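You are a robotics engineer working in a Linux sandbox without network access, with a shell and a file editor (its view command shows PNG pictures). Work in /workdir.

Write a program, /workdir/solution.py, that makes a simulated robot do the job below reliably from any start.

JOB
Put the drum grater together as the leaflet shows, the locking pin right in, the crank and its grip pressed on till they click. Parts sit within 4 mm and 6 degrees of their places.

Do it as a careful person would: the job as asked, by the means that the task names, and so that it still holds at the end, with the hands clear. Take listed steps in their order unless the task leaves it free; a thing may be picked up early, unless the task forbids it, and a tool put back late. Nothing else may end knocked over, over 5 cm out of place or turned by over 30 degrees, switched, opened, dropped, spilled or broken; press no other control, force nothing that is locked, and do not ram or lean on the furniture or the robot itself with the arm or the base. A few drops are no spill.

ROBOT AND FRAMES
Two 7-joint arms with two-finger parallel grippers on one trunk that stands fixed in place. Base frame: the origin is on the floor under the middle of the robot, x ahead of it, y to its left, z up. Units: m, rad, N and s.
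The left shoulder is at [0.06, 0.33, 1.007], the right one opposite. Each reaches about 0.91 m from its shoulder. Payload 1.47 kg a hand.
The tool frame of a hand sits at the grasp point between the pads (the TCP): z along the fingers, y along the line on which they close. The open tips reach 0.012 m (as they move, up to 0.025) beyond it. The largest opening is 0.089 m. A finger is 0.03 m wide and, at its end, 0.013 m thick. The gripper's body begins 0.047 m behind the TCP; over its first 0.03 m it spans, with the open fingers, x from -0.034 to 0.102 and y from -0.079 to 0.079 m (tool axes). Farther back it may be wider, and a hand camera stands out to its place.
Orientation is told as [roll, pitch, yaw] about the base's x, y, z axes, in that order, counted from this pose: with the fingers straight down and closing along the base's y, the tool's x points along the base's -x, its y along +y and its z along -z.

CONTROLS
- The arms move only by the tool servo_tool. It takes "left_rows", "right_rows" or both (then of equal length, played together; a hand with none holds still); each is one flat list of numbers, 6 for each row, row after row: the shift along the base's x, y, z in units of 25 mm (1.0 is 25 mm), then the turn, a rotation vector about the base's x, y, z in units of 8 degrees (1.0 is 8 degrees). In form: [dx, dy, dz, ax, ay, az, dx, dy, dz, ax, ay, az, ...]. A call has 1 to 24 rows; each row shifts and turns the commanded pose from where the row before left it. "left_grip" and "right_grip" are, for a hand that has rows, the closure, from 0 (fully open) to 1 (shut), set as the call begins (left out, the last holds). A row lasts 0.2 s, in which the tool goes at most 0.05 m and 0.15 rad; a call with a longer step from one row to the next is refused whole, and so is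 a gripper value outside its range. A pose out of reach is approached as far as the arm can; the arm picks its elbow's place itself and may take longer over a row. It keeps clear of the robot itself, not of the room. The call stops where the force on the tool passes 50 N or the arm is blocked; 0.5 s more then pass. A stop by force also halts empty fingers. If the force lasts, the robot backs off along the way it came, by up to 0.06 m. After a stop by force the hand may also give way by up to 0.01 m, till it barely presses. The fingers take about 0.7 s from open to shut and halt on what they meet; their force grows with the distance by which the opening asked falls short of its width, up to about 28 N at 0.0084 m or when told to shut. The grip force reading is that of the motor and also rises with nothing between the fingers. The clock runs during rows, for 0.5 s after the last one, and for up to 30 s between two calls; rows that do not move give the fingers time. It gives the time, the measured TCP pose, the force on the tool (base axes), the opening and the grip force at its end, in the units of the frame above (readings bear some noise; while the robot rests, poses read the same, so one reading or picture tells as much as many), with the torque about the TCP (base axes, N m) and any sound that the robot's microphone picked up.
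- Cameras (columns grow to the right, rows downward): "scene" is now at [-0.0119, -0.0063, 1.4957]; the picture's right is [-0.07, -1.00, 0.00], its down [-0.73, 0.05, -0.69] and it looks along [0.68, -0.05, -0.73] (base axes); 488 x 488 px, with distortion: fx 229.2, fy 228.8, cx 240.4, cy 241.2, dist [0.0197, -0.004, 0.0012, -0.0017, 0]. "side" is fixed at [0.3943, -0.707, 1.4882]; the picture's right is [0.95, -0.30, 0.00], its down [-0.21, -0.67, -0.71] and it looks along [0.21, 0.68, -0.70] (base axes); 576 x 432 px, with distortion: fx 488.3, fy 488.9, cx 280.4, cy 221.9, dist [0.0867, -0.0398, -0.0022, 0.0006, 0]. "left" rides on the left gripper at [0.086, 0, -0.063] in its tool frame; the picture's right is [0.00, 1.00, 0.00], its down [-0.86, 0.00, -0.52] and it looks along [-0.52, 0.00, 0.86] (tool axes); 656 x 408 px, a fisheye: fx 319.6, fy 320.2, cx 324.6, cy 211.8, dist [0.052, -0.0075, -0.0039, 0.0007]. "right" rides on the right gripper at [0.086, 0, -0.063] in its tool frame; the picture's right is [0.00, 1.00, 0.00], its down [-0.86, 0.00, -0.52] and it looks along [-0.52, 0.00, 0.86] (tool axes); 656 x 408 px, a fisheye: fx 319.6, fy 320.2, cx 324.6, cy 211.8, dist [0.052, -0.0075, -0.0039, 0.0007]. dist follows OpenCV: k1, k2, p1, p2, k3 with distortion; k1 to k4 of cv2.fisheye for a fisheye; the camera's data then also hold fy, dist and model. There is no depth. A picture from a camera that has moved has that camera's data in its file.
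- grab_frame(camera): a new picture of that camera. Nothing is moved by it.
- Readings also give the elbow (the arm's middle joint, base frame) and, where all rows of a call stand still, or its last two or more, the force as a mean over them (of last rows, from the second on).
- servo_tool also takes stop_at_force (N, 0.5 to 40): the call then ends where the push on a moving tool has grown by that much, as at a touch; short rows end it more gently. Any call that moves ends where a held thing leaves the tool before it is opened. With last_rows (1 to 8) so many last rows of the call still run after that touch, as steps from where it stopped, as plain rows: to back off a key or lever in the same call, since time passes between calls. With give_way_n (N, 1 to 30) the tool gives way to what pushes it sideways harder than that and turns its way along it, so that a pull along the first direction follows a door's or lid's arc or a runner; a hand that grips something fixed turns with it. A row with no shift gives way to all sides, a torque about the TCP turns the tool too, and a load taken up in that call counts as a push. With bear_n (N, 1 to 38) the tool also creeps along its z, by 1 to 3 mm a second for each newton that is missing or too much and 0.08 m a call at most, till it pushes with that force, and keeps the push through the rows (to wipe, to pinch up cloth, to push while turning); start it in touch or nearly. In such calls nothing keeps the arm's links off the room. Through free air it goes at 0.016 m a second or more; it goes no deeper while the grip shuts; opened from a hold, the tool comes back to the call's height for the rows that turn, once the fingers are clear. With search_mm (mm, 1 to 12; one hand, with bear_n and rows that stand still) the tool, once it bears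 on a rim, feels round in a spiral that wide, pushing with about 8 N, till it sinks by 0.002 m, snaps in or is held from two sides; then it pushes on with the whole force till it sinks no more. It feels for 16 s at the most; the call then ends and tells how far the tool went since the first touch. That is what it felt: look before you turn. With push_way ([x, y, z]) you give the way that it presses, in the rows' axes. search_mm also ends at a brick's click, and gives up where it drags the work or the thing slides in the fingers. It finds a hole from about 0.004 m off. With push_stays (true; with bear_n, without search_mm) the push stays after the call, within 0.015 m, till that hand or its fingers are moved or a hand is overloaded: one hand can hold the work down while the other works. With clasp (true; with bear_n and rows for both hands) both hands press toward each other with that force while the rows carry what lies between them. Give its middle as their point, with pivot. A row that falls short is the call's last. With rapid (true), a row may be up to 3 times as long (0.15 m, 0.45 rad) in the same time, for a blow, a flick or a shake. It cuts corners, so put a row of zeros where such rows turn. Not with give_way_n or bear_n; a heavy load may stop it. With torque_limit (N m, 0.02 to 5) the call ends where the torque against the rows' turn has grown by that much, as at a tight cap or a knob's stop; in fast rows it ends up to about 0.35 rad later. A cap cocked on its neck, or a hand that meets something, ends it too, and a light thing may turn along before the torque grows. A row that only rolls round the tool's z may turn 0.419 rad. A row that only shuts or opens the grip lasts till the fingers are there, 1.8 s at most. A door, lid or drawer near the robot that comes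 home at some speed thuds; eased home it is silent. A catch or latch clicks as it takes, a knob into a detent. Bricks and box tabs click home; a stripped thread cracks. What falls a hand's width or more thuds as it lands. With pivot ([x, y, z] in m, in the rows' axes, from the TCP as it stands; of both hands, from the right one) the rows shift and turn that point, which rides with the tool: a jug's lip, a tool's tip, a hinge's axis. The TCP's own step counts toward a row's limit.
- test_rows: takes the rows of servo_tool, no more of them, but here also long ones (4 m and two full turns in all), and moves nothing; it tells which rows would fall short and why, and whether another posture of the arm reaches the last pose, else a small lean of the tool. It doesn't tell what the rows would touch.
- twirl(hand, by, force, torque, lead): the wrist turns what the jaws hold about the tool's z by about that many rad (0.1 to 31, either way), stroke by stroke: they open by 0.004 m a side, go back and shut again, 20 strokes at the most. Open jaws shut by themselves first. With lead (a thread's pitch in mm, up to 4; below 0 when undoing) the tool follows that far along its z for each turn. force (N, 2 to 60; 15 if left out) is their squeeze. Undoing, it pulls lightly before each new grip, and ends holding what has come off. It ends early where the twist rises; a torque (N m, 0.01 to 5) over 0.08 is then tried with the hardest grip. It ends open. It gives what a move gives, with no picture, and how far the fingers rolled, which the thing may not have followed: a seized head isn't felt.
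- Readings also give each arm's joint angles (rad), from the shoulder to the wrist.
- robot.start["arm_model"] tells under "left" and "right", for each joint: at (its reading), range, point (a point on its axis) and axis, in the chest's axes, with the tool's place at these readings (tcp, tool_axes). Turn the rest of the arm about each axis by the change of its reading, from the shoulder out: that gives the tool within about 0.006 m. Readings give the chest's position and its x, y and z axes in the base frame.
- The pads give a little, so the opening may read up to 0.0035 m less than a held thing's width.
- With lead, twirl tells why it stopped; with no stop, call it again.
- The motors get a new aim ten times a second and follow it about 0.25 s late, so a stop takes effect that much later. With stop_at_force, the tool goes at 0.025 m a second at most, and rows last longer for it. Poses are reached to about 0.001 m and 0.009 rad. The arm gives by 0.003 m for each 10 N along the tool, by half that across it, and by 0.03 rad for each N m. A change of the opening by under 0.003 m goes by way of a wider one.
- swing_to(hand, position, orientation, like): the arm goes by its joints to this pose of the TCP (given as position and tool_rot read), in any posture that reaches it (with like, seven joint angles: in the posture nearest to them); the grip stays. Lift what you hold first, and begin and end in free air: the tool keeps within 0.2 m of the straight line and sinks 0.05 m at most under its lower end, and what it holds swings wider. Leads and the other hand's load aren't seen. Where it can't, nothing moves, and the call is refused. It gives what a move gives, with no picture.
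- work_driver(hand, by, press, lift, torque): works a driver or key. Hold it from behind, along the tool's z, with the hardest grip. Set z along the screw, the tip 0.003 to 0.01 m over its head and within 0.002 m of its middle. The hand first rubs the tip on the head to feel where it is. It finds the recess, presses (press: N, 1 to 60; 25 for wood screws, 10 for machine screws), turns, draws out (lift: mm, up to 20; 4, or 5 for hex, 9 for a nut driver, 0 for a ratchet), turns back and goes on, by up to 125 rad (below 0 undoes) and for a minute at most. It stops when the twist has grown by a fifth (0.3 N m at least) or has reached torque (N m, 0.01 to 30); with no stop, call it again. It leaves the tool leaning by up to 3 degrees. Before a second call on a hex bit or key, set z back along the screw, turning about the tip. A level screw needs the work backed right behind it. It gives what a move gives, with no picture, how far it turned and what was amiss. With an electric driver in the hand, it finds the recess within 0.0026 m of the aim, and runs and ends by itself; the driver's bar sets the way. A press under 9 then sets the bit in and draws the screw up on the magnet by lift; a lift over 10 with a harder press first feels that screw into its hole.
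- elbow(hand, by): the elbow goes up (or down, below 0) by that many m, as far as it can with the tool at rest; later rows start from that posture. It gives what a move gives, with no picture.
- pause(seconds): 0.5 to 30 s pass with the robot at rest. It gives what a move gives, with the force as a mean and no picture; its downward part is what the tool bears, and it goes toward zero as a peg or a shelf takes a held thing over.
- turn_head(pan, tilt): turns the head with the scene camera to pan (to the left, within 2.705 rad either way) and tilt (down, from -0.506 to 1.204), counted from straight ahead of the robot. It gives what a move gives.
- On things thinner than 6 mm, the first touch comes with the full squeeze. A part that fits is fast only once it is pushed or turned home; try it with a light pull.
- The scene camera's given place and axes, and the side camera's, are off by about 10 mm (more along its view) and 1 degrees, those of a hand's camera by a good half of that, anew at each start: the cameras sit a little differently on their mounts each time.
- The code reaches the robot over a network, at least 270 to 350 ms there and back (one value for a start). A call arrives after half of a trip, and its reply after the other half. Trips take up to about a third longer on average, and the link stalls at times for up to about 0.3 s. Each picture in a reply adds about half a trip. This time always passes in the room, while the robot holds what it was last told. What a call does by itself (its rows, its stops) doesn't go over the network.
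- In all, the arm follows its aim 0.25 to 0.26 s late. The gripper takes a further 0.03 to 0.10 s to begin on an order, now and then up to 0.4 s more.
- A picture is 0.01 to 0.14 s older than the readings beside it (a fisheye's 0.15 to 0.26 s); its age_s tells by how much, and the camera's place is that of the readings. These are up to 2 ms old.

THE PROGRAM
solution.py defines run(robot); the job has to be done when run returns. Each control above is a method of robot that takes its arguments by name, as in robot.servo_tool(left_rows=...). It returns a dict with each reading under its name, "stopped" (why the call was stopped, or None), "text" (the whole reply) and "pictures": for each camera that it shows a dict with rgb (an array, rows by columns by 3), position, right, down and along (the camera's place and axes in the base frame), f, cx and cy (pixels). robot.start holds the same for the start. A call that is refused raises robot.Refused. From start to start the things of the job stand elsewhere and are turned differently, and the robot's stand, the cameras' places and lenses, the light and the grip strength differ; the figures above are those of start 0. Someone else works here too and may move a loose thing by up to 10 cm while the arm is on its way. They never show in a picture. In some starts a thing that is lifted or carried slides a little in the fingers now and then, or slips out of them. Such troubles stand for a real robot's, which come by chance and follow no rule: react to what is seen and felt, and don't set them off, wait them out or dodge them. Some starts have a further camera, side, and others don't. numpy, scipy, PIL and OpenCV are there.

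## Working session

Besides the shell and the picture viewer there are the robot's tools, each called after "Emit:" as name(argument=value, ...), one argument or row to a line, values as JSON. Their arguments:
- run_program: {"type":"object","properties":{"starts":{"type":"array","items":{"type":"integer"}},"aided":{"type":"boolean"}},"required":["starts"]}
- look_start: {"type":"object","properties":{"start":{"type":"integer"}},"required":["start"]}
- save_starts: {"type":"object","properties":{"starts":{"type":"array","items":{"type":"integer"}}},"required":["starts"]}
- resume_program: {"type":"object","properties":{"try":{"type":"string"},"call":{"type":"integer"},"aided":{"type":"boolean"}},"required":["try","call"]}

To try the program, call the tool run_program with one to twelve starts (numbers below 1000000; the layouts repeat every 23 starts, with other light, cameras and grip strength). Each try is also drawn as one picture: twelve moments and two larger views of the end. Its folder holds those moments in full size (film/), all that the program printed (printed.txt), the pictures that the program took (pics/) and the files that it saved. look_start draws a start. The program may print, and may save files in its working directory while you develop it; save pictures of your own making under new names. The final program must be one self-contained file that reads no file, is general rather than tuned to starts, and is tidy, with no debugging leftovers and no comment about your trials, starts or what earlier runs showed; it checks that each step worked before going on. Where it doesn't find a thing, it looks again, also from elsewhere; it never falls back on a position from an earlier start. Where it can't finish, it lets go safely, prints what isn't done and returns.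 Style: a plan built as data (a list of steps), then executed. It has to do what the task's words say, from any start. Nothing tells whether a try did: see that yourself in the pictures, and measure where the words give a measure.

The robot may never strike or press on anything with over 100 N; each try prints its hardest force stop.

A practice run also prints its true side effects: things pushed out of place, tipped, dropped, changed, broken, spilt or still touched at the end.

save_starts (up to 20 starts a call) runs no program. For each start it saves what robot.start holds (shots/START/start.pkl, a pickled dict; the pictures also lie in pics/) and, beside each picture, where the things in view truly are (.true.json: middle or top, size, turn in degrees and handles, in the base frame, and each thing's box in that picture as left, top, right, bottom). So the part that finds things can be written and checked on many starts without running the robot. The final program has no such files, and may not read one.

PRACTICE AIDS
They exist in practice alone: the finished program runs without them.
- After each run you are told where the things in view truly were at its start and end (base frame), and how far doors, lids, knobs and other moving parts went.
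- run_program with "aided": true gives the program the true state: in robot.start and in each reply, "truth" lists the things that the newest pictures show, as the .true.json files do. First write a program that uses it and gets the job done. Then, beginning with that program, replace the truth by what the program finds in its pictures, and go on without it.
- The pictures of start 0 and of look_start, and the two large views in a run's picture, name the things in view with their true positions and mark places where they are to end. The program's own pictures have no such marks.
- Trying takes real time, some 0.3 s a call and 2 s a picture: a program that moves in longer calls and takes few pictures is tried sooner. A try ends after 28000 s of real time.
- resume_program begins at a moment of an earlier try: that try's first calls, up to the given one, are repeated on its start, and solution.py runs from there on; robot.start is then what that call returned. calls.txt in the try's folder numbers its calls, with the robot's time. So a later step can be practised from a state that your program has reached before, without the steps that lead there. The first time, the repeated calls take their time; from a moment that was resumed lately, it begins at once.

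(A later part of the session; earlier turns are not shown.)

View /workdir/runs/029_start63/film.png

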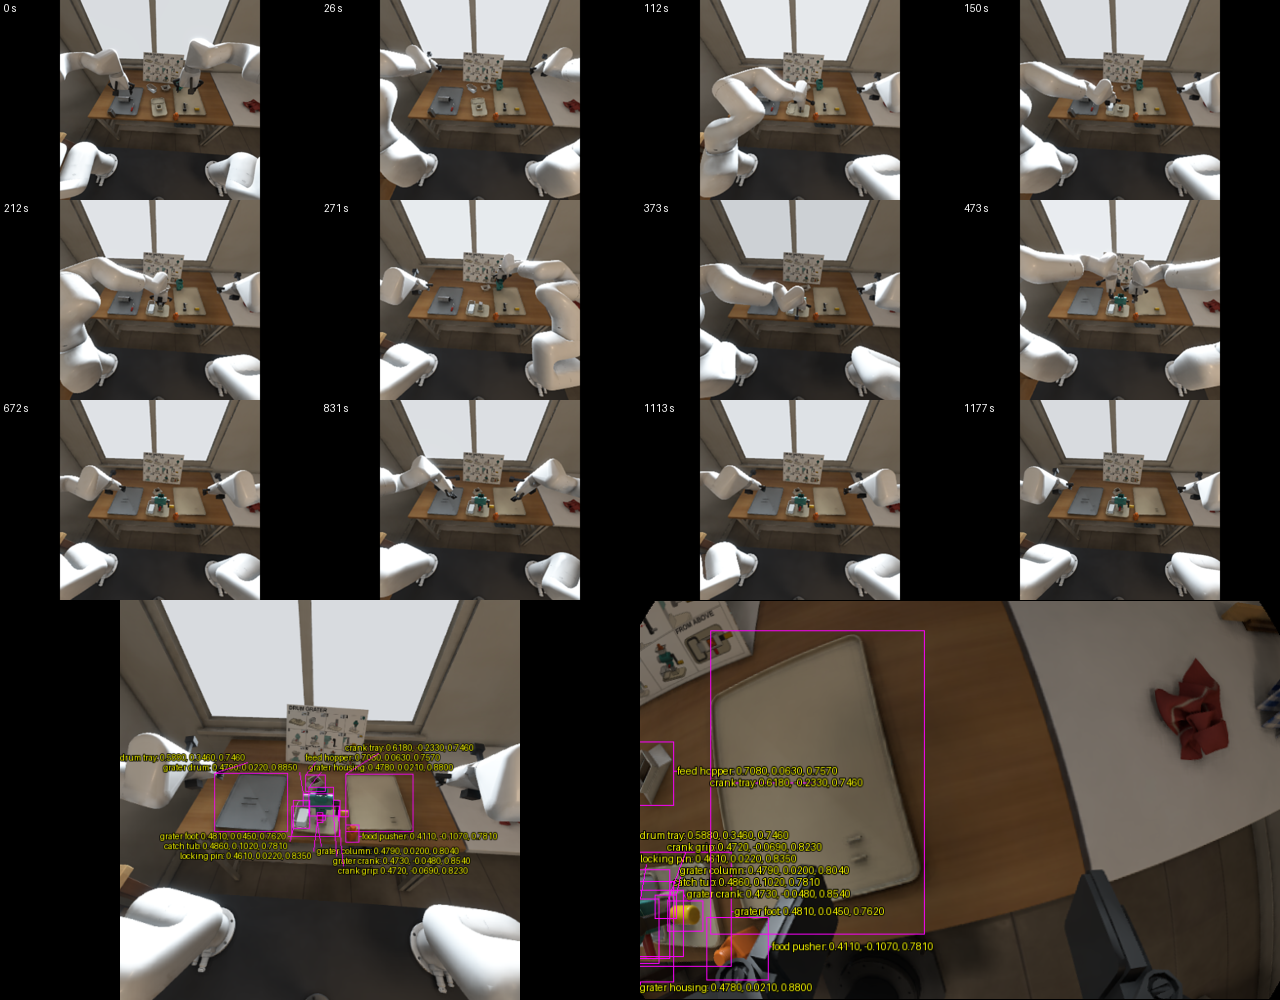

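```bash
cd /workdir; dev/L 029_start65 | awk '/insert drum/{c++} c>=1' | head -210
```

```text
126 256s insert drum
126 256s next_move drum -> 
126 256s approach 
128 263s . servo rx24 p[ 478.7 -359. 1009.7] F[-0.9 0.1 -0.2] w31.4 
129 265s . servo rx5 p[ 466.1 -410.1 1009.5] F[-0.4 0.1 -0.5] w31.4 
130 266s . elbow lx0 p[ 464. 413.3 1008.8] F[ 0.1 -0.3 0.7] w70.8 
132 272s . servo lx22 p[640. 258.8 842.7] F[ 0.1 -0.1 -0.4] w60.7 
134 273s in_place drum -> True score0.55 seen224 err[-0.3 -0.5 0.4] yaw2.2 tilt90 
134 273s confirm drum -> True err[-0.7 -0.5 0.4] yaw2.3 tilt90 
134 273s take 
134 273s reach_down left 
135 284s . servo lx14 p[639.1 263.3 775.5] F[-0.3 0.9 0.3] w60.7 sf7 
137 285s in_place drum -> True score0.44 seen162 err[-0.5 -0.7 0.4] yaw2.4 tilt90 
138 287s . servo lx1 p[639.5 263.4 775.7] F[0.8 0.1 0. ] w45.9 
139 289s . servo lx3 p[639.9 263.6 795.8] F[ 0.2 0.2 -0.5] w45.9 
139 289s carry 
141 294s . servo lx17 p[633.7 74.7 893.9] F[-0.4 -0.2 -0.6] w45.9 
141 294s line_up drum
143 295s fit_held drum -> score0.57 d[0.5 0.2 0.4] r[ 0. 0.3 -0.2] err[-0.5 0.6 2.4] yaw-12.1 tilt92 
143 295s sight_seat drum -> d[0. 0. 0.] foot err[ 0.1 -0.8 0.8] yaw-0.3 tilt0 
143 295s home_in drum left 
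144 300s . servo lx24 p[626.7 25.8 893.8] F[0.7 1.1 0. ] w45.9 sf5 stopped in row 18 (left hand): F
145 302s . servo lx2 p[626.3 30. 892. ] F[ 1. 0.2 -1.9] w45.9 
146 304s . servo lx24 p[626.7 25.7 894.2] F[0.1 1.4 0.5] w45.9 sf5 stopped in row 7 (left hand): F
147 305s . servo lx2 p[627.3 30.1 893.4] F[-0.2 -0.2 -1. ] w45.9 
148 307s . servo lx24 p[622.3 24.6 893.7] F[-0.9 0.7 -0.5] w45.9 sf5 stopped in row 8 (left hand): F
149 308s . servo lx2 p[623.8 29.2 892.8] F[ 0.1 -0.9 -1.2] w45.9 
150 314s . servo lx23 p[607.1 -49.7 895.2] F[-0.9 1.1 0.1] w45.9 sf5 
151 315s . servo lx2 p[607.5 -50.5 895.5] F[-0.4 2.5 0.8] w45.9 sf5 
152 316s . servo lx2 p[607.4 -51. 895.8] F[-0.2 4.3 1.8] w45.9 sf5 
152 316s release left
153 317s . servo lx1 p[607.3 -51.1 895.9] F[0.4 3.3 1.9] w45.9 
154 318s . servo lx1 p[606.5 -50.9 895.9] F[0. 2.5 0.4] w45.9 
155 320s . servo lx1 p[606. -52.8 896.1] F[ 0.4 -0.5 0.2] w62.2 
156 322s . servo lx7 p[595.1 -50.3 960.3] F[ 0.1 0.2 -0.2] w62.2 
158 323s sight_part drum -> off4.0 merit0.64 est[-4. 0. 0.3] true[-3.6 0.2 -0.6] tilt90
158 323s inspect drum -> True
158 323s insert crank
158 323s next_move crank -> 
158 323s approach 
160 329s . servo lx15 p[ 468.3 409.9 1009.7] F[ 1.1 -0.4 -0.6] w62.2 T[0. 1. 0.] 
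162 335s . servo rx24 p[ 600.5 -397.6 1010.4] F[-1.2 -0.4 0.1] w25.6 T[ 0. -2. -1.] 
163 338s . servo rx9 p[ 600.6 -399.5 836.9] F[-0.1 -0.1 0.1] w25.6 T[0. 0. 1.] 
165 339s in_place crank -> True score0.85 seen120 err[-0.6 -0.7 -0.3] yaw-0.5 tilt90 
165 339s confirm crank -> True err[-0.6 -0.7 -0.3] yaw-0.5 tilt90 
165 339s take 
165 339s reach_down right 
166 344s . servo rx15 p[ 582.8 -397.9 774.3] F[ 0.6 -0.3 0.6] w25.6 sf7 
168 345s in_place crank -> True score0.81 seen107 err[-0.4 -0.2 -0.3] yaw-0.2 tilt90 
169 347s . servo rx1 p[ 582.8 -397.7 774. ] F[-0.2 0.4 -0.5] w12.1 T[ 0. 2. -4.] 
170 348s . servo rx3 p[ 582.9 -397.9 793.5] F[ 0.4 0.1 -0.8] w12.1 T[ 0. 2. -3.] 
170 348s carry 
172 356s . servo rx24 p[ 590.6 -335.3 970.3] F[ 0.3 0.1 -1.1] w12.1 T[ 0. -2. 3.] 
173 362s . servo rx24 p[ 602.9 -241.5 969.5] F[-0.8 -0.1 -0.6] w12.1 T[ 1. 2. -3.] 
174 364s . servo rx8 p[ 605.6 -220.5 916.7] F[ 0.4 -0.4 0.4] w12.1 T[-4. 1. 0.] 
174 364s brace left drum
175 365s . elbow lx0 p[ 468.1 410.1 1009.5] F[ 0.3 -0.6 -0.3] w62.2 rx0 p[ 605.6 -220.6 917. ] F[-0.4 1.2 -0.7] w12.1 
177 370s . servo lx17 p[611.4 -52.4 958.4] F[-0.5 0. -0.2] w60.1 rx0 p[ 605.6 -220.5 917. ] F[ 0.3 0. -0.3] w12.1 
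179 371s sight_part drum -> off3.9 merit0.65 est[-3.8 0.3 0.1] true[-3.6 0.2 -0.6] tilt90
179 371s take_fitted left drum 
179 371s reach_down left 
180 376s . servo lx14 p[609.8 -45.9 893.2] F[ 0. -0.6 0.7] w60.1 rx0 p[ 605.6 -220.7 917. ] F[-0.2 0.3 -0.8] w12.1 sf7 
181 378s . servo lx1 p[609.8 -45.8 893.5] F[0.6 0.2 0.5] w46.7 rx0 p[ 605.6 -220.7 917. ] F[-0.3 -0.3 -0.9] w12.1 
182 379s . servo lx4 p[609.4 -48.3 893.8] F[-0.3 0.5 0.3] w46.7 rx0 p[ 605.6 -220.7 917. ] F[0.7 0.6 0.9] w12.1 sf5 
182 379s line_up crank
184 381s fit_held crank -> score0.79 d[-0.4 -0.4 -0. ] r[ 0. 0.2 -0.7] err[ 0.8 -0.4 0.2] yaw0.6 tilt90 
184 381s sight_seat crank -> d[-1. -0.4 0. ] foot err[-0.5 -1.4 0.8] yaw-0.5 tilt0 
184 381s home_in crank right 
185 386s . servo lx0 p[608.9 -48.7 893.8] F[-1.5 0.8 0. ] w46.6 rx15 p[ 613.6 -184. 918.2] F[ 1.4 -0.8 -0.7] w12.1 T[ -2. -1. -11.] T[-2. -3. 1.] sf7 
186 387s . servo lx2 p[609. -48.4 893.7] F[-0.9 2.9 0. ] w46.6 rx2 p[ 613.4 -183.1 918.2] F[ 1. -2.5 -1.2] w12.1 T[ -3. 5. -17.] T[ 1. -9. 1.] sf10 
187 388s . servo lx2 p[609.3 -47.8 893.5] F[-1. 4.2 -0.1] w46.6 rx2 p[ 614.3 -181.7 918.5] F[ 2.3 -4. -2. ] w12.1 T[ -7. 2. -22.] T[ -8. -11. -4.] sf10 heard: snap
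187 388s release right
188 389s . servo lx1 p[609.3 -47.3 893.4] F[-0.8 2.2 -0.4] w46.6 rx1 p[ 614.3 -181.2 918.3] F[ 1. -2.8 -1.1] w12.1 
189 390s . servo lx0 p[609.3 -47.4 893.5] F[-0.1 1.7 0.3] w46.6 rx1 p[ 614.4 -181.4 918.2] F[ 0. -1.9 0.1] w12.1 
190 391s . servo lx0 p[609.5 -47.5 893.3] F[ 0.5 1.1 -0.6] w46.6 rx1 p[ 614.3 -181.9 918.3] F[-0.7 -2.3 0.4] w17.5 
191 394s . servo lx0 p[609.3 -47.8 893.3] F[-0.3 0.4 0.2] w46.6 rx7 p[ 609.3 -181.1 981.2] F[-1.1 0.5 -0.4] w18.2 
191 394s release left
192 395s . servo lx1 p[609.2 -47.9 894.5] F[-0.4 0.6 0.2] w62.9 
193 397s . servo lx8 p[609.1 -47.5 959.5] F[-0.8 0. 0.5] w62.9 
193 397s side_views right
195 402s . servo lx17 p[ 466. 415.8 1008.7] F[ 0.5 -0.8 1.1] w62.9 
196 403s . elbow rx0 p[ 609.1 -180.9 981. ] F[ 0.1 -0.2 -0.4] w18.2 
198 410s . servo rx24 p[ 585.1 -201.7 981.9] F[-0.1 0.5 0.2] w89.0 
199 414s . servo rx19 p[ 568. -215.5 935.3] F[-1.1 0.3 -0.4] w89.0 
203 420s . servo rx11 p[ 575.4 -215. 937.7] F[0.6 0. 0.4] w89.0 
205 421s sight_part crank -> off2.5 merit0.67 est[-2.2 -8.7 1.2] true[-2. -9.9 0.7] tilt90
205 421s inspect crank -> True
205 421s insert grip
205 421s next_move grip -> 
205 421s approach 
207 443s . servo rx14 p[ 548. -525.6 839.1] F[0. 0.5 0. ] w37.6 T[ 4. 0. -1.] 
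209 444s in_place grip -> True score0.74 seen89 err[ 0. 0.1 -0.3] yaw-2.6 tilt90 
209 444s confirm grip -> True err[ 0.1 -0.2 -0.3] yaw-2.7 tilt90 
209 444s take 
209 444s reach_down right 
210 449s . servo rx13 p[ 549.2 -512.7 775.9] F[ 0.2 0. -0.3] w37.6 sf7 
212 450s in_place grip -> True score0.63 seen93 err[ 0.3 0.5 -0.3] yaw-2.8 tilt90 
213 452s . servo rx1 p[ 549.4 -512.9 776.1] F[-0.2 -0.1 -0.8] w23.2 T[-2. 1. -1.] 
214 453s . servo rx3 p[ 548.4 -513.5 796.5] F[ 1.2 0.6 -0.6] w23.2 T[-1. 0. 1.] 
214 453s carry 
216 458s . servo rx15 p[ 546.9 -244.2 844.5] F[ 0.9 -0.1 0.2] w23.2 T[ 1. 0. -3.] 
216 458s line_up grip
218 459s fit_held grip -> score0.60 d[-0.1 -0.1 -0.2] r[ 0. -0.3 0.1] err[ 0.2 -0.2 0.6] yaw10.3 tilt89 
218 459s sight_seat grip -> d[ 0.4 -0.1 -0. ] foot err[-0.7 0.2 0.8] yaw-0.6 tilt0 
218 459s home_in grip right 
219 464s . servo rx16 p[ 552.9 -205.1 848.2] F[-0.5 0.1 -1.1] w23.2 T[-3. 1. 1.] sf7 
220 465s . servo rx2 p[ 554. -203.4 848.5] F[-0.8 -0.4 -1.1] w23.2 T[-2. 4. -2.] sf7 
221 466s . servo rx2 p[ 554. -202.3 847.6] F[ 0. -1.4 0.1] w23.2 T[-2. -2. 1.] sf7 
222 468s . servo rx2 p[ 555. -200.6 848.4] F[-0.6 -2.3 1.1] w23.2 T[ 5. -5. -5.] sf7 heard: snap
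222 468s hang_crank right
223 470s . servo rx7 p[ 566.4 -202.9 844.6] F[-0.8 -2.5 1.1] w23.2 T[ 1. -3. -1.] sf12 
224 474s . servo rx24 p[ 564.3 -214.3 844.3] F[ 0.4 -0.2 -0.3] w23.2 T[0. 5. 3.] sf4 stopped in row 16 (right hand): F heard: pop
224 474s release right
225 475s . servo rx1 p[ 564. -213.6 843.2] F[-0.3 0. 0.3] w39.7 
226 478s . servo rx7 p[ 538.5 -223.2 901.7] F[ 0.7 -0.2 0. ] w39.7 
228 479s sight_part grip -> off2.4 merit0.65 est[ 2. -1.3 -0.1] true[ 1.7 -2.7 -1.3] tilt94
228 479s inspect grip -> True
228 479s insert hopper
228 479s next_move hopper -> 
228 479s approach 
230 486s . servo rx22 p[ 777.8 -162.5 841.7] F[-0.6 0.1 0.1] w71.4 
232 487s in_place hopper -> True score0.72 seen312 err[ 0. -0.7 -0. ] yaw-0.2 tilt0 
232 487s confirm hopper -> True err[ 0. -0.6 -0. ] yaw-0.2 tilt0 
232 487s take 
232 487s reach_down right 
233 492s . servo rx15 p[ 794.5 -160.2 778.4] F[-0.2 0.2 0.5] w71.4 sf7 
235 493s in_place hopper -> True score0.64 seen301 err[-0.3 -0.6 0. ] yaw-0.2 tilt0 
236 496s . servo rx1 p[ 794.5 -160.2 778.4] F[-0.3 0.2 0.3] w57.8 
237 497s . servo rx3 p[ 795.4 -161. 797.4] F[0.2 0.4 0.6] w57.8 
237 497s carry 
238 498s . elbow rx0 p[ 795.3 -161.3 797.9] F[-0.4 0.4 -0.4] w57.8 
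240 505s . servo rx23 p[ 596.3 -113.4 993.9] F[0.2 0.3 0.4] w57.8 
240 505s line_up hopper
242 506s fit_held hopper -> score0.64 d[-0.8 0.1 0. ] r[ 0.1 -0. 0. ] err[-0.1 -1.3 -0.2] yaw0.1 tilt0 
242 506s sight_seat hopper -> d[ 0. -0. -0.] foot err[ 0. -0.2 0.8] yaw-0.3 tilt0 
242 506s home_in hopper right 
243 511s . servo rx15 p[ 594.8 -114. 965.4] F[-0.2 -0.2 0.6] w57.8 sf6 
244 512s . servo rx2 p[ 595.4 -113.5 965.3] F[-1. -0.4 4.4] w57.8 sf6 
244 512s release right
245 513s . servo rx1 p[ 595.3 -113.9 965.4] F[-0.9 1.6 3.5] w57.8 
246 514s . servo rx1 p[ 595.3 -114. 965.5] F[ 0.8 -0.1 0.5] w57.8 
247 515s . servo rx1 p[ 595.4 -114.3 965.2] F[-0.6 -0.3 -0.1] w73.7 
248 518s . servo rx8 p[ 592.4 -129.6 1028.8] F[0.6 0.7 0.7] w73.7 
250 519s sight_part hopper -> off2.6 merit0.59 est[1.2 0.6 2.2] true[ 0.5 0.1 -0. ] tilt0
250 519s inspect hopper -> True
250 519s insert pusher
250 519s next_move pusher -> 
250 519s approach 
251 521s . elbow rx0 p[ 592.3 -129.3 1028.5] F[-0.2 0.1 -0.2] w73.7 
253 526s . servo rx15 p[ 624.6 -272.4 887.5] F[-0.5 -0.3 0.5] w37.1 
255 527s in_place pusher -> True score0.76 seen147 err[-0.6 -1.3 0. ] yaw0.4 tilt0 
255 527s confirm pusher -> True err[-0.6 -1.3 0. ] yaw0.3 tilt0 
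255 527s take 
255 527s reach_down right 
256 531s . servo rx13 p[ 623.9 -266.5 825.8] F[-0.6 -0.2 -0.3] w37.1 sf7 
258 533s in_place pusher -> True score0.65 seen164 err[-0.6 -1.2 0. ] yaw0.1 tilt0 
259 534s . servo rx1 p[ 623.8 -266.5 826.1] F[-0.9 0.4 0.1] w23.0 
260 536s . servo rx3 p[ 624.4 -265.9 846.6] F[-0.8 0.4 -0.6] w23.0 
260 536s carry 
261 537s . elbow rx0 p[ 624.7 -265.9 847.1] F[-0.4 0.4 -0.4] w23.0 
263 542s . servo rx17 p[ 595.7 -109. 1064.7] F[ 0.2 -0.7 0.2] w23.0 
263 542s line_up pusher
265 543s fit_held pusher -> score0.79 d[-1. -0. -0.2] r[ 0.1 0.4 -0.2] err[-0.7 -2.5 -1.5] yaw0.7 tilt0 
265 543s sight_seat pusher -> d[ 3.6 -0.2 0. ] foot err[1.2 3.6 0.8] yaw-0.0 tilt0 
265 543s home_in pusher right 
266 550s . servo rx22 p[ 597.9 -110.4 993.5] F[-0.3 0.1 0.2] w23.0 sf5 
266 550s release right
267 551s . servo rx1 p[ 598.1 -110.7 993.6] F[ 0.4 0.2 -0.6] w38.8 
268 554s . servo rx7 p[ 597.7 -110.6 1058.7] F[-0.4 0.2 0.3] w38.8 
270 555s sight_part pusher -> off4.9 merit0.73 est[ 1.5 -1.1 4.5] true[-0. -2.1 -0. ] tilt2
270 555s inspect pusher -> True
270 555s check last look
270 555s side_views left right
271 557s . elbow rx0 p[ 597.7 -110.6 1058.6] F[-0.7 0.4 0.1] w38.8 
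273 562s . servo rx17 p[ 468.3 -411.7 1008.8] F[-0.5 0.3 1.1] w38.8 
274 563s . elbow lx0 p[ 466.1 415.6 1009.1] F[0.3 0.4 0. ] w62.9 
276 568s . servo lx17 p[622.9 -7. 937.6] F[-0.3 -0.7 0.5] w88.9 
280 573s . servo lx9 p[612.2 -7.1 934.9] F[ 0.4 -0.3 -0.2] w88.9 
284 579s . servo lx17 p[ 466.6 412.2 1006.9] F[-0.1 0.7 0.7] w88.9 
286 585s . servo rx21 p[ 571.3 -207.3 935.1] F[-0.4 0.2 0. ] w88.7 
289 588s . elbow rx0 p[ 571.3 -207.3 935.5] F[ 0.6 -0.5 -0.9] w88.7 
291 591s . servo rx9 p[ 578. -209.1 937.5] F[0.1 0.7 0.7] w88.7 
293 592s sight_part tub -> off0.4 merit0.65 est[0.4 0.2 0. ] true[-0.2 -0.1 0. ] tilt0
293 592s inspect tub -> True
293 592s sight_part pin -> off1.7 merit0.64 est[-0.2 -1.7 -0.1] true[ 0.1 -2.4 -0.5] tilt92
293 592s inspect pin -> True
293 592s sight_part drum -> off5.1 merit0.57 est[-5.1 0.8 0.2] true[-4.6 0. -0.6] tilt90
293 592s inspect drum -> True
293 592s sight_part crank -> off5.3 merit0.51 est[-5.2 -0.9 -0.1] true[-4.9 -1.3 -0.3] tilt90
293 592s inspect crank -> True
293 592s sight_part grip -> off7.2 merit0.65 est[ 1.9 -2.6 -0.4] true[ 1.7 -2.7 -1.3] tilt94
293 592s inspect grip -> False
293 592s SETBACK the grip has worked loose
293 592s review grip
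293 592s let_go
293 592s survey 
294 623s . elbow lx0 p[ 466.3 412.3 1006.9] F[-0.9 1.1 0.2] w88.9 
296 624s . elbow rx0 p[ 578.2 -209.4 937.4] F[ 0.1 0. -0.1] w88.7 
298 630s . servo lx24 p[ 562.8 191.4 1011.5] F[-0.5 0.3 0.5] w88.9 rx24 p[ 561.1 -192.6 1011.8] F[0.6 0.3 0.7] w88.7 
299 632s . servo lx2 p[ 562.5 191.3 1011.6] F[-0.6 0.1 0.3] w88.9 rx2 p[ 561. -191.7 1011.4] F[-0.5 -0.3 0.5] w88.7 
303 635s . elbow lx0 p[ 562.5 191.3 1011.5] F[-0.5 0. 0.5] w88.9 
305 637s . elbow rx0 p[ 560.5 -191.6 1011.6] F[ 0. 0.3 -0.3] w88.7 
307 641s . servo lx12 p[ 687.9 164.9 1010.5] F[ 0.6 -0.1 0.5] w88.9 rx12 p[ 688.5 -164.4 1008.8] F[ 0.4 -0.3 -0.1] w88.7 
311 645s . elbow lx0 p[ 687.9 164.9 1010.4] F[-0.6 0.3 0.4] w88.9 
313 647s . elbow rx0 p[ 687.9 -164.1 1009.5] F[ 0.7 -0.5 0.5] w88.7 
315 650s . servo lx9 p[ 683.6 416.1 1008.2] F[ 0.7 -0.4 0.3] w88.9 rx9 p[ 683.2 -417.8 1010.1] F[-0.8 -0.1 0.3] w88.7 
321 655s . servo lx8 p[ 469.8 410.1 1008.2] F[1.2 0. 0.3] w88.9 rx8 p[ 470.3 -410.7 1007.2] F[-0.4 -0.3 0.1] w88.7 
324 656s find grip -> 0.66 err[-0.3 -0.6 0.9] yaw41.8 tilt94 
324 656s insert grip
324 656s next_move grip -> 
```

```bash
cd /workdir; dev/L 029_start65 | awk '/^324 /{c++} c>=1' | head -75; for r in 029_start61 029_start62 029_start63 029_start64; do echo $r; dev/L $r | grep "fit_held drum\|sight_part\|heard\|stopped in row.*F" | cut -c1-150 | grep -v "sight_part hopper -> off14"; done
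```

```text
324 656s find grip -> 0.66 err[-0.3 -0.6 0.9] yaw41.8 tilt94 
324 656s insert grip
324 656s next_move grip -> 
324 656s approach 
326 674s . servo rx21 p[ 568.1 -235.6 904.5] F[-0.2 -0.4 -0.3] w36.5 T[ 0. -1. -2.] 
328 676s in_place grip -> True score0.68 seen91 err[-0.3 -0.5 0.9] yaw41.5 tilt94 
328 676s confirm grip -> True err[-0.3 -0.5 0.9] yaw41.3 tilt94 
328 676s take 
328 676s reach_down right 
329 680s . servo rx14 p[ 574.9 -215.7 843.6] F[-0.8 0.2 0. ] w36.5 sf7 
331 681s in_place grip -> True score0.69 seen95 err[-0.4 -1. 0.9] yaw41.6 tilt94 
332 683s . servo rx1 p[ 574.9 -215.9 843.5] F[0. 0.1 0.4] w24.1 T[-2. 0. -4.] 
333 685s . servo rx3 p[ 573.1 -215.1 860.2] F[ 0.1 1.6 -6. ] w23.7 T[-4. 6. 2.] 
333 685s carry 
335 687s . servo rx7 p[ 561.4 -243.4 845.1] F[ 0.5 -0.1 -0.5] w23.2 T[-3. -3. -1.] heard: pop
335 687s line_up grip
337 688s fit_held grip -> score0.52 d[-1.8 -0.1 -0.2] r[ 0. -0.4 0.1] err[0.5 1.7 5.3] yaw-10.0 tilt57 
337 688s sight_seat grip -> d[ 0.2 0.6 -0.1] foot err[-0.2 0.1 0.8] yaw-0.0 tilt0 
337 688s home_in grip right 
338 694s . servo rx16 p[ 568.9 -207.9 842.8] F[ 0.2 -3.6 -2.2] w23.2 T[-11. 1. -2.] sf7 
339 695s . servo rx2 p[ 570.4 -206.2 842.8] F[-1. -3.7 -2.6] w23.2 T[-13. 2. -2.] sf7 
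340 696s . servo rx2 p[ 571.1 -204.3 842.7] F[-0.7 -3.6 -2.4] w23.2 T[-17. 1. -1.] sf7 
341 697s . servo rx2 p[ 571.1 -202.1 842.2] F[-0.7 -4.4 -2.7] w23.2 T[-13. 3. 0.] sf7 
342 698s . servo rx2 p[ 572. -200.4 841.4] F[-0.5 -4.3 -2.7] w23.2 T[-12. 3. -3.] sf7 
343 700s . servo rx2 p[ 572. -199.1 840.7] F[ 0. -5. -4.1] w23.2 T[-13. 4. -2.] sf7 
344 701s . servo rx2 p[ 572.2 -197.1 840. ] F[-0.6 -3.8 -5.1] w23.2 T[-12. 1. -2.] sf7 
345 702s . servo rx2 p[ 571.8 -196.4 839.8] F[-0.3 -4.7 -5.5] w23.2 T[-18. 3. 1.] sf7 
346 706s . servo rx14 p[ 561.3 -243.8 843.6] F[-0.3 -0.3 -0.5] w23.2 T[ 0. -1. 1.] 
346 706s line_up grip
348 707s fit_held grip -> score0.53 d[-0.2 -0.1 0. ] r[ 0. 0. -0.1] err[-0.1 2.3 5.9] yaw-11.0 tilt57 
348 707s sight_seat grip -> d[ 0.2 -0. -0.1] foot err[-0.1 0.4 0.8] yaw-0.6 tilt0 
348 707s home_in grip right 
349 712s . servo rx16 p[ 569.5 -207.1 842.2] F[-1.3 -4.4 -2.9] w23.2 T[-20. 3. -1.] sf7 
350 713s . servo rx2 p[ 569.9 -205.1 842. ] F[-0.1 -4. -2.5] w23.2 T[-14. 10. -2.] sf7 
351 715s . servo rx2 p[ 570.2 -202.7 841.3] F[-1.3 -3.7 -3.4] w23.2 T[-16. 7. 0.] sf7 
352 716s . servo rx2 p[ 570.3 -201.5 841.3] F[ 0.4 -2.7 -3.8] w23.2 T[-17. 7. 0.] sf7 
353 717s . servo rx2 p[ 570. -199.4 842. ] F[-1. -3.8 -4.2] w23.2 T[-17. 6. 0.] sf7 
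354 718s . servo rx2 p[ 570.1 -197.4 841.1] F[-0.3 -3.5 -3.9] w23.2 T[-17. 3. -1.] sf7 
355 719s . servo rx2 p[ 571.1 -195.4 839.9] F[-1.1 -3.3 -4.2] w23.2 T[-16. 5. -1.] sf7 
356 721s . servo rx2 p[ 571.7 -193.5 839.4] F[-0.9 -3.9 -4.8] w23.2 T[-18. 7. -1.] sf7 
357 724s . servo rx14 p[ 562. -243.4 844.4] F[ 0.6 -0.1 0.5] w23.2 T[-1. 3. 0.] 
357 724s line_up grip
359 726s fit_held grip -> score0.46 d[-0.1 0.1 -0.1] r[-0. -0.4 -0.1] err[-0.4 2.1 5.8] yaw-10.3 tilt57 
359 726s sight_seat grip -> d[0. 0. 0.] foot err[-0.3 0.5 0.8] yaw-0.1 tilt0 
359 726s home_in grip right 
360 731s . servo rx16 p[ 570.9 -205.3 843.4] F[-0.1 -0.1 -0.7] w23.2 T[ 0. 1. -3.] sf7 
361 732s . servo rx2 p[ 570.9 -203. 843.3] F[-0.1 0.4 -0.2] w23.2 T[-1. -2. 0.] sf7 
362 734s . servo rx2 p[ 570.4 -200.8 843.4] F[-0.3 -0.4 0.2] w23.2 T[2. 0. 0.] sf7 
363 735s . servo rx2 p[ 570.7 -200.2 843.1] F[ 0.7 0.3 -1. ] w23.2 T[ 0. 1. -2.] sf7 
364 736s . servo rx2 p[ 572. -197.9 844. ] F[-0.2 0.8 0.4] w23.2 T[ 1. 3. -2.] sf7 
365 737s . servo rx2 p[ 572.4 -195.1 843.7] F[ 0.4 -0.1 -0.8] w23.2 T[-1. 4. 1.] sf7 
366 739s . servo rx2 p[ 572.4 -193.4 843.3] F[-0.3 0.8 -0.3] w23.2 T[ 0. -2. 2.] sf7 
367 740s . servo rx2 p[ 572.7 -190.2 844.2] F[0. 0.8 0. ] w23.2 T[-2. 1. 1.] sf7 
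368 743s . servo rx14 p[ 561.9 -242.5 844.2] F[-0.3 -0.6 0.3] w23.2 T[-1. 3. -3.] 
368 743s SETBACK the grip would not go in
368 743s review grip
368 743s let_go
368 743s carry 
370 748s . servo rx14 p[ 571.5 -217.3 867.4] F[0.1 0.6 0.1] w23.2 T[ 1. -2. 4.] 
371 751s . servo rx15 p[ 572.3 -216.1 833.2] F[ 0.6 -0.2 -0.5] w23.2 sf4 
371 751s release right
372 753s . servo rx1 p[ 572.1 -216. 833.2] F[ 0. -0.2 0.3] w39.0 
373 755s . servo rx7 p[ 569.5 -234.9 892.6] F[ 0.6 -0.2 -1.1] w39.0 
373 755s survey 
374 756s . elbow lx0 p[ 469.8 410.1 1008.1] F[-0.2 -0.9 0.3] w88.9 
377 762s . servo lx24 p[461.1 211. 988.4] F[0.8 0. 0.2] w88.9 rx24 p[ 475.9 -209.9 985.8] F[-0.2 1.3 -0.7] w88.9 
378 764s . servo lx4 p[461. 211. 988.5] F[-0.6 0.3 -0.2] w88.9 rx4 p[ 462. -206.1 986. ] F[ 0.4 0.1 -1. ] w88.9 
382 768s . elbow lx0 p[461.1 210.9 988.5] F[ 0.1 0.8 -0.3] w88.9 
385 771s . servo lx7 p[ 645.8 220. 1001.7] F[-0.1 0.2 0.3] w88.9 rx7 p[ 645.6 -218. 1000.1] F[-0.5 0. -0.7] w88.9 
391 778s . servo lx11 p[727.2 304.6 975.1] F[-0.1 -0.4 0.4] w88.9 rx11 p[ 725.2 -306.2 978.8] F[-0.3 0.9 0.8] w88.9 
397 783s . servo lx8 p[638.8 506.3 978.5] F[0.2 0.2 0.6] w88.9 rx8 p[ 638. -506.3 974.6] F[-0.1 -0.5 -0.4] w88.9 
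401 787s . elbow lx0 p[638.8 505.4 977.6] F[0.7 0.6 0.2] w88.9 
403 789s . elbow rx0 p[ 638.3 -505.9 974.7] F[0.4 0.4 0. ] w88.9 
405 791s . servo lx8 p[489.1 329.3 976.6] F[ 0.5 -0.1 -0.3] w88.9 rx8 p[ 486.3 -330.8 981.4] F[-0.1 0. 0.3] w88.9 
408 793s find grip -> 0.75 err[-0.4 -0.7 -0.3] yaw0.3 tilt90 
029_start61
 73 161s sight_part tub -> off1.4 merit0.75 est[-1. -0.5 -0.9] true[-0.7 0.2 0. ] tilt0
 95 202s sight_part column -> off0.9 merit0.78 est[-0.8 -0.2 -0.1] true[0.7 0. 0. ] tilt0
119 250s sight_part housing -> off12.0 merit0.59 est[-7.2 -0.1 9.7] true[-0.2 0.3 0. ] tilt0
129 266s sight_part housing -> off1.0 merit0.70 est[-0.6 0.8 0.1] true[-0.2 0.3 0. ] tilt0
153 316s sight_part pin -> off2.8 merit0.75 est[ 0.4 -2.8 0.1] true[ 1.7 -1.7 -0.5] tilt92
168 348s fit_held drum -> score0.72 d[-0.3 -0.7 0.3] r[-0. 0.4 0.4] err[ 0.5 -0.3 -0.1] yaw-6.3 tilt90 
175 364s sight_part drum -> off1.7 merit0.66 est[-1.7 -0.2 -0.2] true[-0.5 -0.7 -0.6] tilt90
194 407s sight_part drum -> off1.6 merit0.66 est[-1.6 -0.1 -0.1] true[-0.5 -0.7 -0.6] tilt90
202 424s . servo lx2 p[607.2 115.1 894.2] F[0.6 3.8 0.3] w46.2 rx2 p[670.6 -2.9 923.2] F[-1.2 -4. 3.4] w12.0 T[-1. 2. 3.] T[ 2. 14. 21.] sf10 heard: s
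222 459s sight_part crank -> off1.8 merit0.61 est[ -1.1 -11.8 3.4] true[ -1. -11.1 2.7] tilt90
240 511s . servo rx2 p[622.7 -44.4 847.3] F[ 1.3 -1.7 2.1] w23.2 T[ 9. 0. -11.] sf7 heard: snap
245 521s . servo rx24 p[640.1 -50. 841.5] F[0.8 1.2 0.5] w23.2 T[ 4. -1. -2.] sf4 stopped in row 14 (right hand): F
249 526s sight_part grip -> off2.0 merit0.71 est[-1.6 0.8 0.9] true[-1.9 0.6 -0.3] tilt90
268 572s . servo rx16 p[628.3 29.5 977.9] F[-0.8 0.8 0.5] w57.4 sf6 stopped in row 8 (right hand): F
270 575s . servo rx16 p[631.3 27.3 978.6] F[ 0.2 -0.5 2.2] w57.4 sf6 stopped in row 8 (right hand): F
272 580s . servo rx15 p[629.3 31.4 965.5] F[0. 0.4 1.7] w57.4 sf6 stopped in row 14 (right hand): F
274 584s . servo rx11 p[631.3 30.1 965.2] F[-0.4 0.1 1.4] w57.4 sf6 stopped in row 11 (right hand): F
278 589s sight_part hopper -> off1.6 merit0.48 est[0.3 0.9 1.2] true[ 0.7 0. -0. ] tilt0
297 626s sight_part pusher -> off1.8 merit0.51 est[0.3 1. 1.5] true[ 0. 1.2 -0. ] tilt1
319 661s sight_part tub -> off2.3 merit0.67 est[ 0.1 -2. 1.2] true[-0.7 0.2 0. ] tilt0
319 661s sight_part pin -> off2.3 merit0.63 est[ 0.6 -2.2 0.2] true[ 0.5 -2.4 -0.5] tilt92
319 661s sight_part drum -> off2.1 merit0.64 est[-1.9 -0.1 -0.8] true[-2.4 -0.2 -0.6] tilt90
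319 661s sight_part crank -> off3.6 merit0.48 est[-3.5 -0.4 0.7] true[-2. -2.6 -0.3] tilt90
319 661s sight_part grip -> off0.2 merit0.64 est[-3.6 -0.4 0.8] true[-1.9 -3.6 -0.3] tilt90
319 661s sight_part hopper -> off0.6 merit0.63 est[0.3 0.1 0.5] true[-0.2 0.3 -0. ] tilt0
029_start62
 49 104s . servo lx11 p[494.7 199.4 831.1] F[-0.2 0. -1.6] w29.9 sf4 stopped in row 11 (left hand): F
 84 204s . servo lx15 p[481.3 104.6 808.2] F[0.4 1.2 0.3] w55.5 sf5 stopped in row 15 (left hand): F
 88 209s sight_part tub -> off1.1 merit0.71 est[-0.4 -0.2 -1.1] true[-0.1 0. 0. ] tilt0
112 252s sight_part column -> off0.5 merit0.80 est[ 0.3 -0.2 -0.4] true[ 1. -0.3 0. ] tilt0
143 314s sight_part housing -> off0.7 merit0.74 est[-0.5 0.2 -0.5] true[-0. -1.3 0. ] tilt0
162 363s . servo lx24 p[396.5 17.3 855.3] F[-0.2 -0.2 0.3] w15.6 sf7 stopped in row 15 (left hand): F
171 377s sight_part pin -> off2.6 merit0.73 est[ 0.4 -2.5 0.2] true[ 2.1 -2.4 -0.5] tilt92
186 411s fit_held drum -> score0.60 d[0.3 0.3 0.4] r[ 0. 0.4 -0.1] err[ 0.6 0.3 -0. ] yaw-23.7 tilt90 
194 429s sight_part drum -> off1.8 merit0.63 est[-1.8 -0.2 0.2] true[-1. -0.2 -0.6] tilt90
214 473s sight_part drum -> off1.5 merit0.63 est[-1.4 -0.2 0.1] true[-1. -0.2 -0.6] tilt90
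220 488s . servo lx0 p[481. 85.8 894.7] F[-0.1 2.7 0.3] w45.9 rx17 p[522.3 -40.6 917.3] F[ 1.2 -1.3 -1.9] w11.7 T[ -5. -6. -17.] T[ 3. -4. 17.] sf7 he
235 518s sight_part crank -> off2.3 merit0.71 est[-2.2 29.9 41.4] true[-1.4 30.1 40.7] tilt90
253 573s . servo rx2 p[551. -63.5 923.1] F[ 0.9 -3.9 0.9] w23.1 T[-20. -5. 11.] sf7 heard: snap
259 590s . servo rx24 p[499. -80.4 839.7] F[ 0.9 0.6 -0.7] w23.8 T[-4. 0. -6.] sf4 stopped in row 15 (right hand): F
263 595s sight_part grip -> off2.2 merit0.78 est[-2.2 -0.1 0.4] true[-2.2 1.1 -0.3] tilt90
284 637s sight_part hopper -> off2.1 merit0.71 est[1.1 0.3 1.8] true[ 0. -0.3 -0. ] tilt0
303 675s sight_part pusher -> off2.4 merit0.73 est[ 0.1 -1.6 1.8] true[ 1. -0.3 -0. ] tilt2
325 713s sight_part tub -> off0.6 merit0.63 est[0. 0.2 0.5] true[-0.1 0. 0. ] tilt0
325 713s sight_part pin -> off1.9 merit0.67 est[ 0.8 -1.8 -0.1] true[ 1.1 -2.3 -0.5] tilt92
325 713s sight_part drum -> off2.9 merit0.58 est[-2.9 0.5 0.1] true[-1.9 0.8 -0.6] tilt90
325 713s sight_part crank -> off3.1 merit0.50 est[-3. 0.5 0.2] true[-1.9 1.1 -0.3] tilt90
325 713s sight_part grip -> off0.4 merit0.68 est[-2.7 1.6 0.6] true[-2.1 2.1 -0.3] tilt90
325 713s sight_part hopper -> off0.2 merit0.71 est[-0. -0.2 0. ] true[ 0.1 0.7 -0. ] tilt0
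029_start63
 65 161s . servo lx9 p[482.5 100.3 808.4] F[1.8 2.9 0.6] w55.6 sf5 stopped in row 9 (left hand): F
 74 174s sight_part tub -> off1.2 merit0.81 est[-0.6 -0.7 -0.8] true[0.8 0. 0. ] tilt0
 95 217s sight_part column -> off1.1 merit0.81 est[ 0.4 0. -1. ] true[1.1 0.2 0. ] tilt0
128 293s sight_part housing -> off2.1 merit0.80 est[-0.6 -0.1 2. ] true[ 1.2 -0.8 0. ] tilt0
149 335s . servo lx11 p[451.3 263.9 775.4] F[-0.7 0.2 -0.5] w15.7 sf4 stopped in row 10 (left hand): F
175 383s sight_part pin -> off3.1 merit0.73 est[-0.6 -3. -0. ] true[ 0.6 -1.9 -0.5] tilt92
190 417s fit_held drum -> score0.72 d[ 0.8 -0.3 2.6] r[-0. 3.4 0.4] err[-0. 2.3 1.1] yaw7.6 tilt93 
200 436s sight_part drum -> off5.2 merit0.66 est[-5.2 0.2 -0.2] true[-4. 0.7 -0.6] tilt90
219 473s sight_part drum -> off5.1 merit0.71 est[-5.1 0.2 -0.1] true[-4. 0.7 -0.6] tilt90
226 490s . servo lx2 p[483.1 86.6 893. ] F[-1.3 3.2 -0.8] w46.0 rx2 p[507.4 -47.8 915.8] F[ 0.9 -2.6 1.3] w12.0 T[ 2. -2. -16.] T[ 9. 1. 18.] sf10 hea
242 520s sight_part crank -> off2.1 merit0.67 est[ -1.8 -13.8 3.7] true[ -0.6 -12.8 3.7] tilt90
263 574s . servo rx2 p[457.9 -71.1 853.6] F[ 0.2 -3.8 0.8] w23.4 T[ 1. 0. -2.] sf7 heard: snap
266 581s . servo rx24 p[472.8 -82.8 851.1] F[-0.3 1. -0.6] w23.4 T[ 1. -1. -2.] sf4 stopped in row 15 (right hand): F
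270 586s sight_part grip -> off1.9 merit0.74 est[-1.4 1. 0.5] true[-1. 1. -0.3] tilt90
029_start64
 45 100s . servo rx2 p[470.5 -8.5 805.1] F[-0.2 0.3 0.4] w55.7 sf5 stopped in row 2 (right hand): F
 49 105s sight_part tub -> off1.6 merit0.83 est[-1.2 0.5 -0.9] true[-1. 1. 0.] tilt0
 67 144s . servo rx2 p[473.9 -92.6 847.9] F[-0.3 0. -1.9] w30.0 sf7 stopped in row 2 (right hand): F
 71 149s sight_part column -> off0.6 merit0.76 est[-0.6 -0. 0.1] true[1. 0.6 0. ] tilt0
 95 199s sight_part housing -> off3.2 merit0.76 est[-3.1 0.6 -0. ] true[-0. -0.4 0. ] tilt0
119 256s sight_part pin -> off3.2 merit0.75 est[ 0.4 -3.2 0.2] true[ 0.7 -1.4 -0.5] tilt92
134 295s fit_held drum -> score0.62 d[-0.5 -0. 0.5] r[0. 0.7 0.1] err[-0.1 0.4 0. ] yaw14.6 tilt90 
143 314s sight_part drum -> off4.5 merit0.65 est[-4.5 -0.2 -0.2] true[-4. -0.3 -0.6] tilt90
165 357s sight_part drum -> off4.7 merit0.66 est[-4.7 -0.2 -0.2] true[-4. -0.3 -0.6] tilt90
172 374s . servo lx2 p[473.9 -27.2 893.5] F[-1.5 4.6 3.5] w45.8 rx2 p[ 511.5 -155.5 918.2] F[ 1.1 -3.4 -1.6] w12.0 T[-11. 0. -18.] T[-9. -7. 19.] sf10
192 407s sight_part crank -> off2.0 merit0.70 est[ -1.6 -12.5 3.6] true[ -1.3 -12.6 2.7] tilt90
213 462s . servo rx2 p[ 455.8 -182.7 850.1] F[ 0.6 -3.1 2.4] w23.4 T[ 2. -1. -10.] sf7 heard: snap
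217 471s . servo rx24 p[ 471.5 -192.3 845.2] F[1. 2. 0.3] w23.4 T[14. 4. -4.] sf4 stopped in row 13 (right hand): F
221 476s sight_part grip -> off2.2 merit0.63 est[-1.9 1. 0.6] true[-2.4 0. -0.3] tilt90
252 539s sight_part hopper -> off1.1 merit0.67 est[ 0.7 -0.6 -0.7] true[-0. -1.4 0. ] tilt0
273 582s sight_part pusher -> off3.3 merit0.75 est[-0.1 -0.4 3.2] true[ 1. -1.4 0. ] tilt2
294 620s sight_part tub -> off1.3 merit0.67 est[ 1.1 0.7 -0.1] true[-1. 1. 0.] tilt0
294 620s sight_part pin -> off2.0 merit0.69 est[ 0.5 -1.9 -0.2] true[-0.3 -2.4 -0.5] tilt92
294 620s sight_part drum -> off2.9 merit0.57 est[-2.4 -0.1 -1.6] true[-3. -0.4 -0.6] tilt90
294 620s sight_part crank -> off3.0 merit0.51 est[-2.8 0.4 0.6] true[-2.1 -0.6 -0.3] tilt90
294 620s sight_part grip -> off0.5 merit0.65 est[-2.5 0.8 1.1] true[-2.4 0. -0.3] tilt90
294 620s sight_part hopper -> off0.2 merit0.68 est[ 0.2 -0.1 0.1] true[-0. -0.4 0. ] tilt0
```

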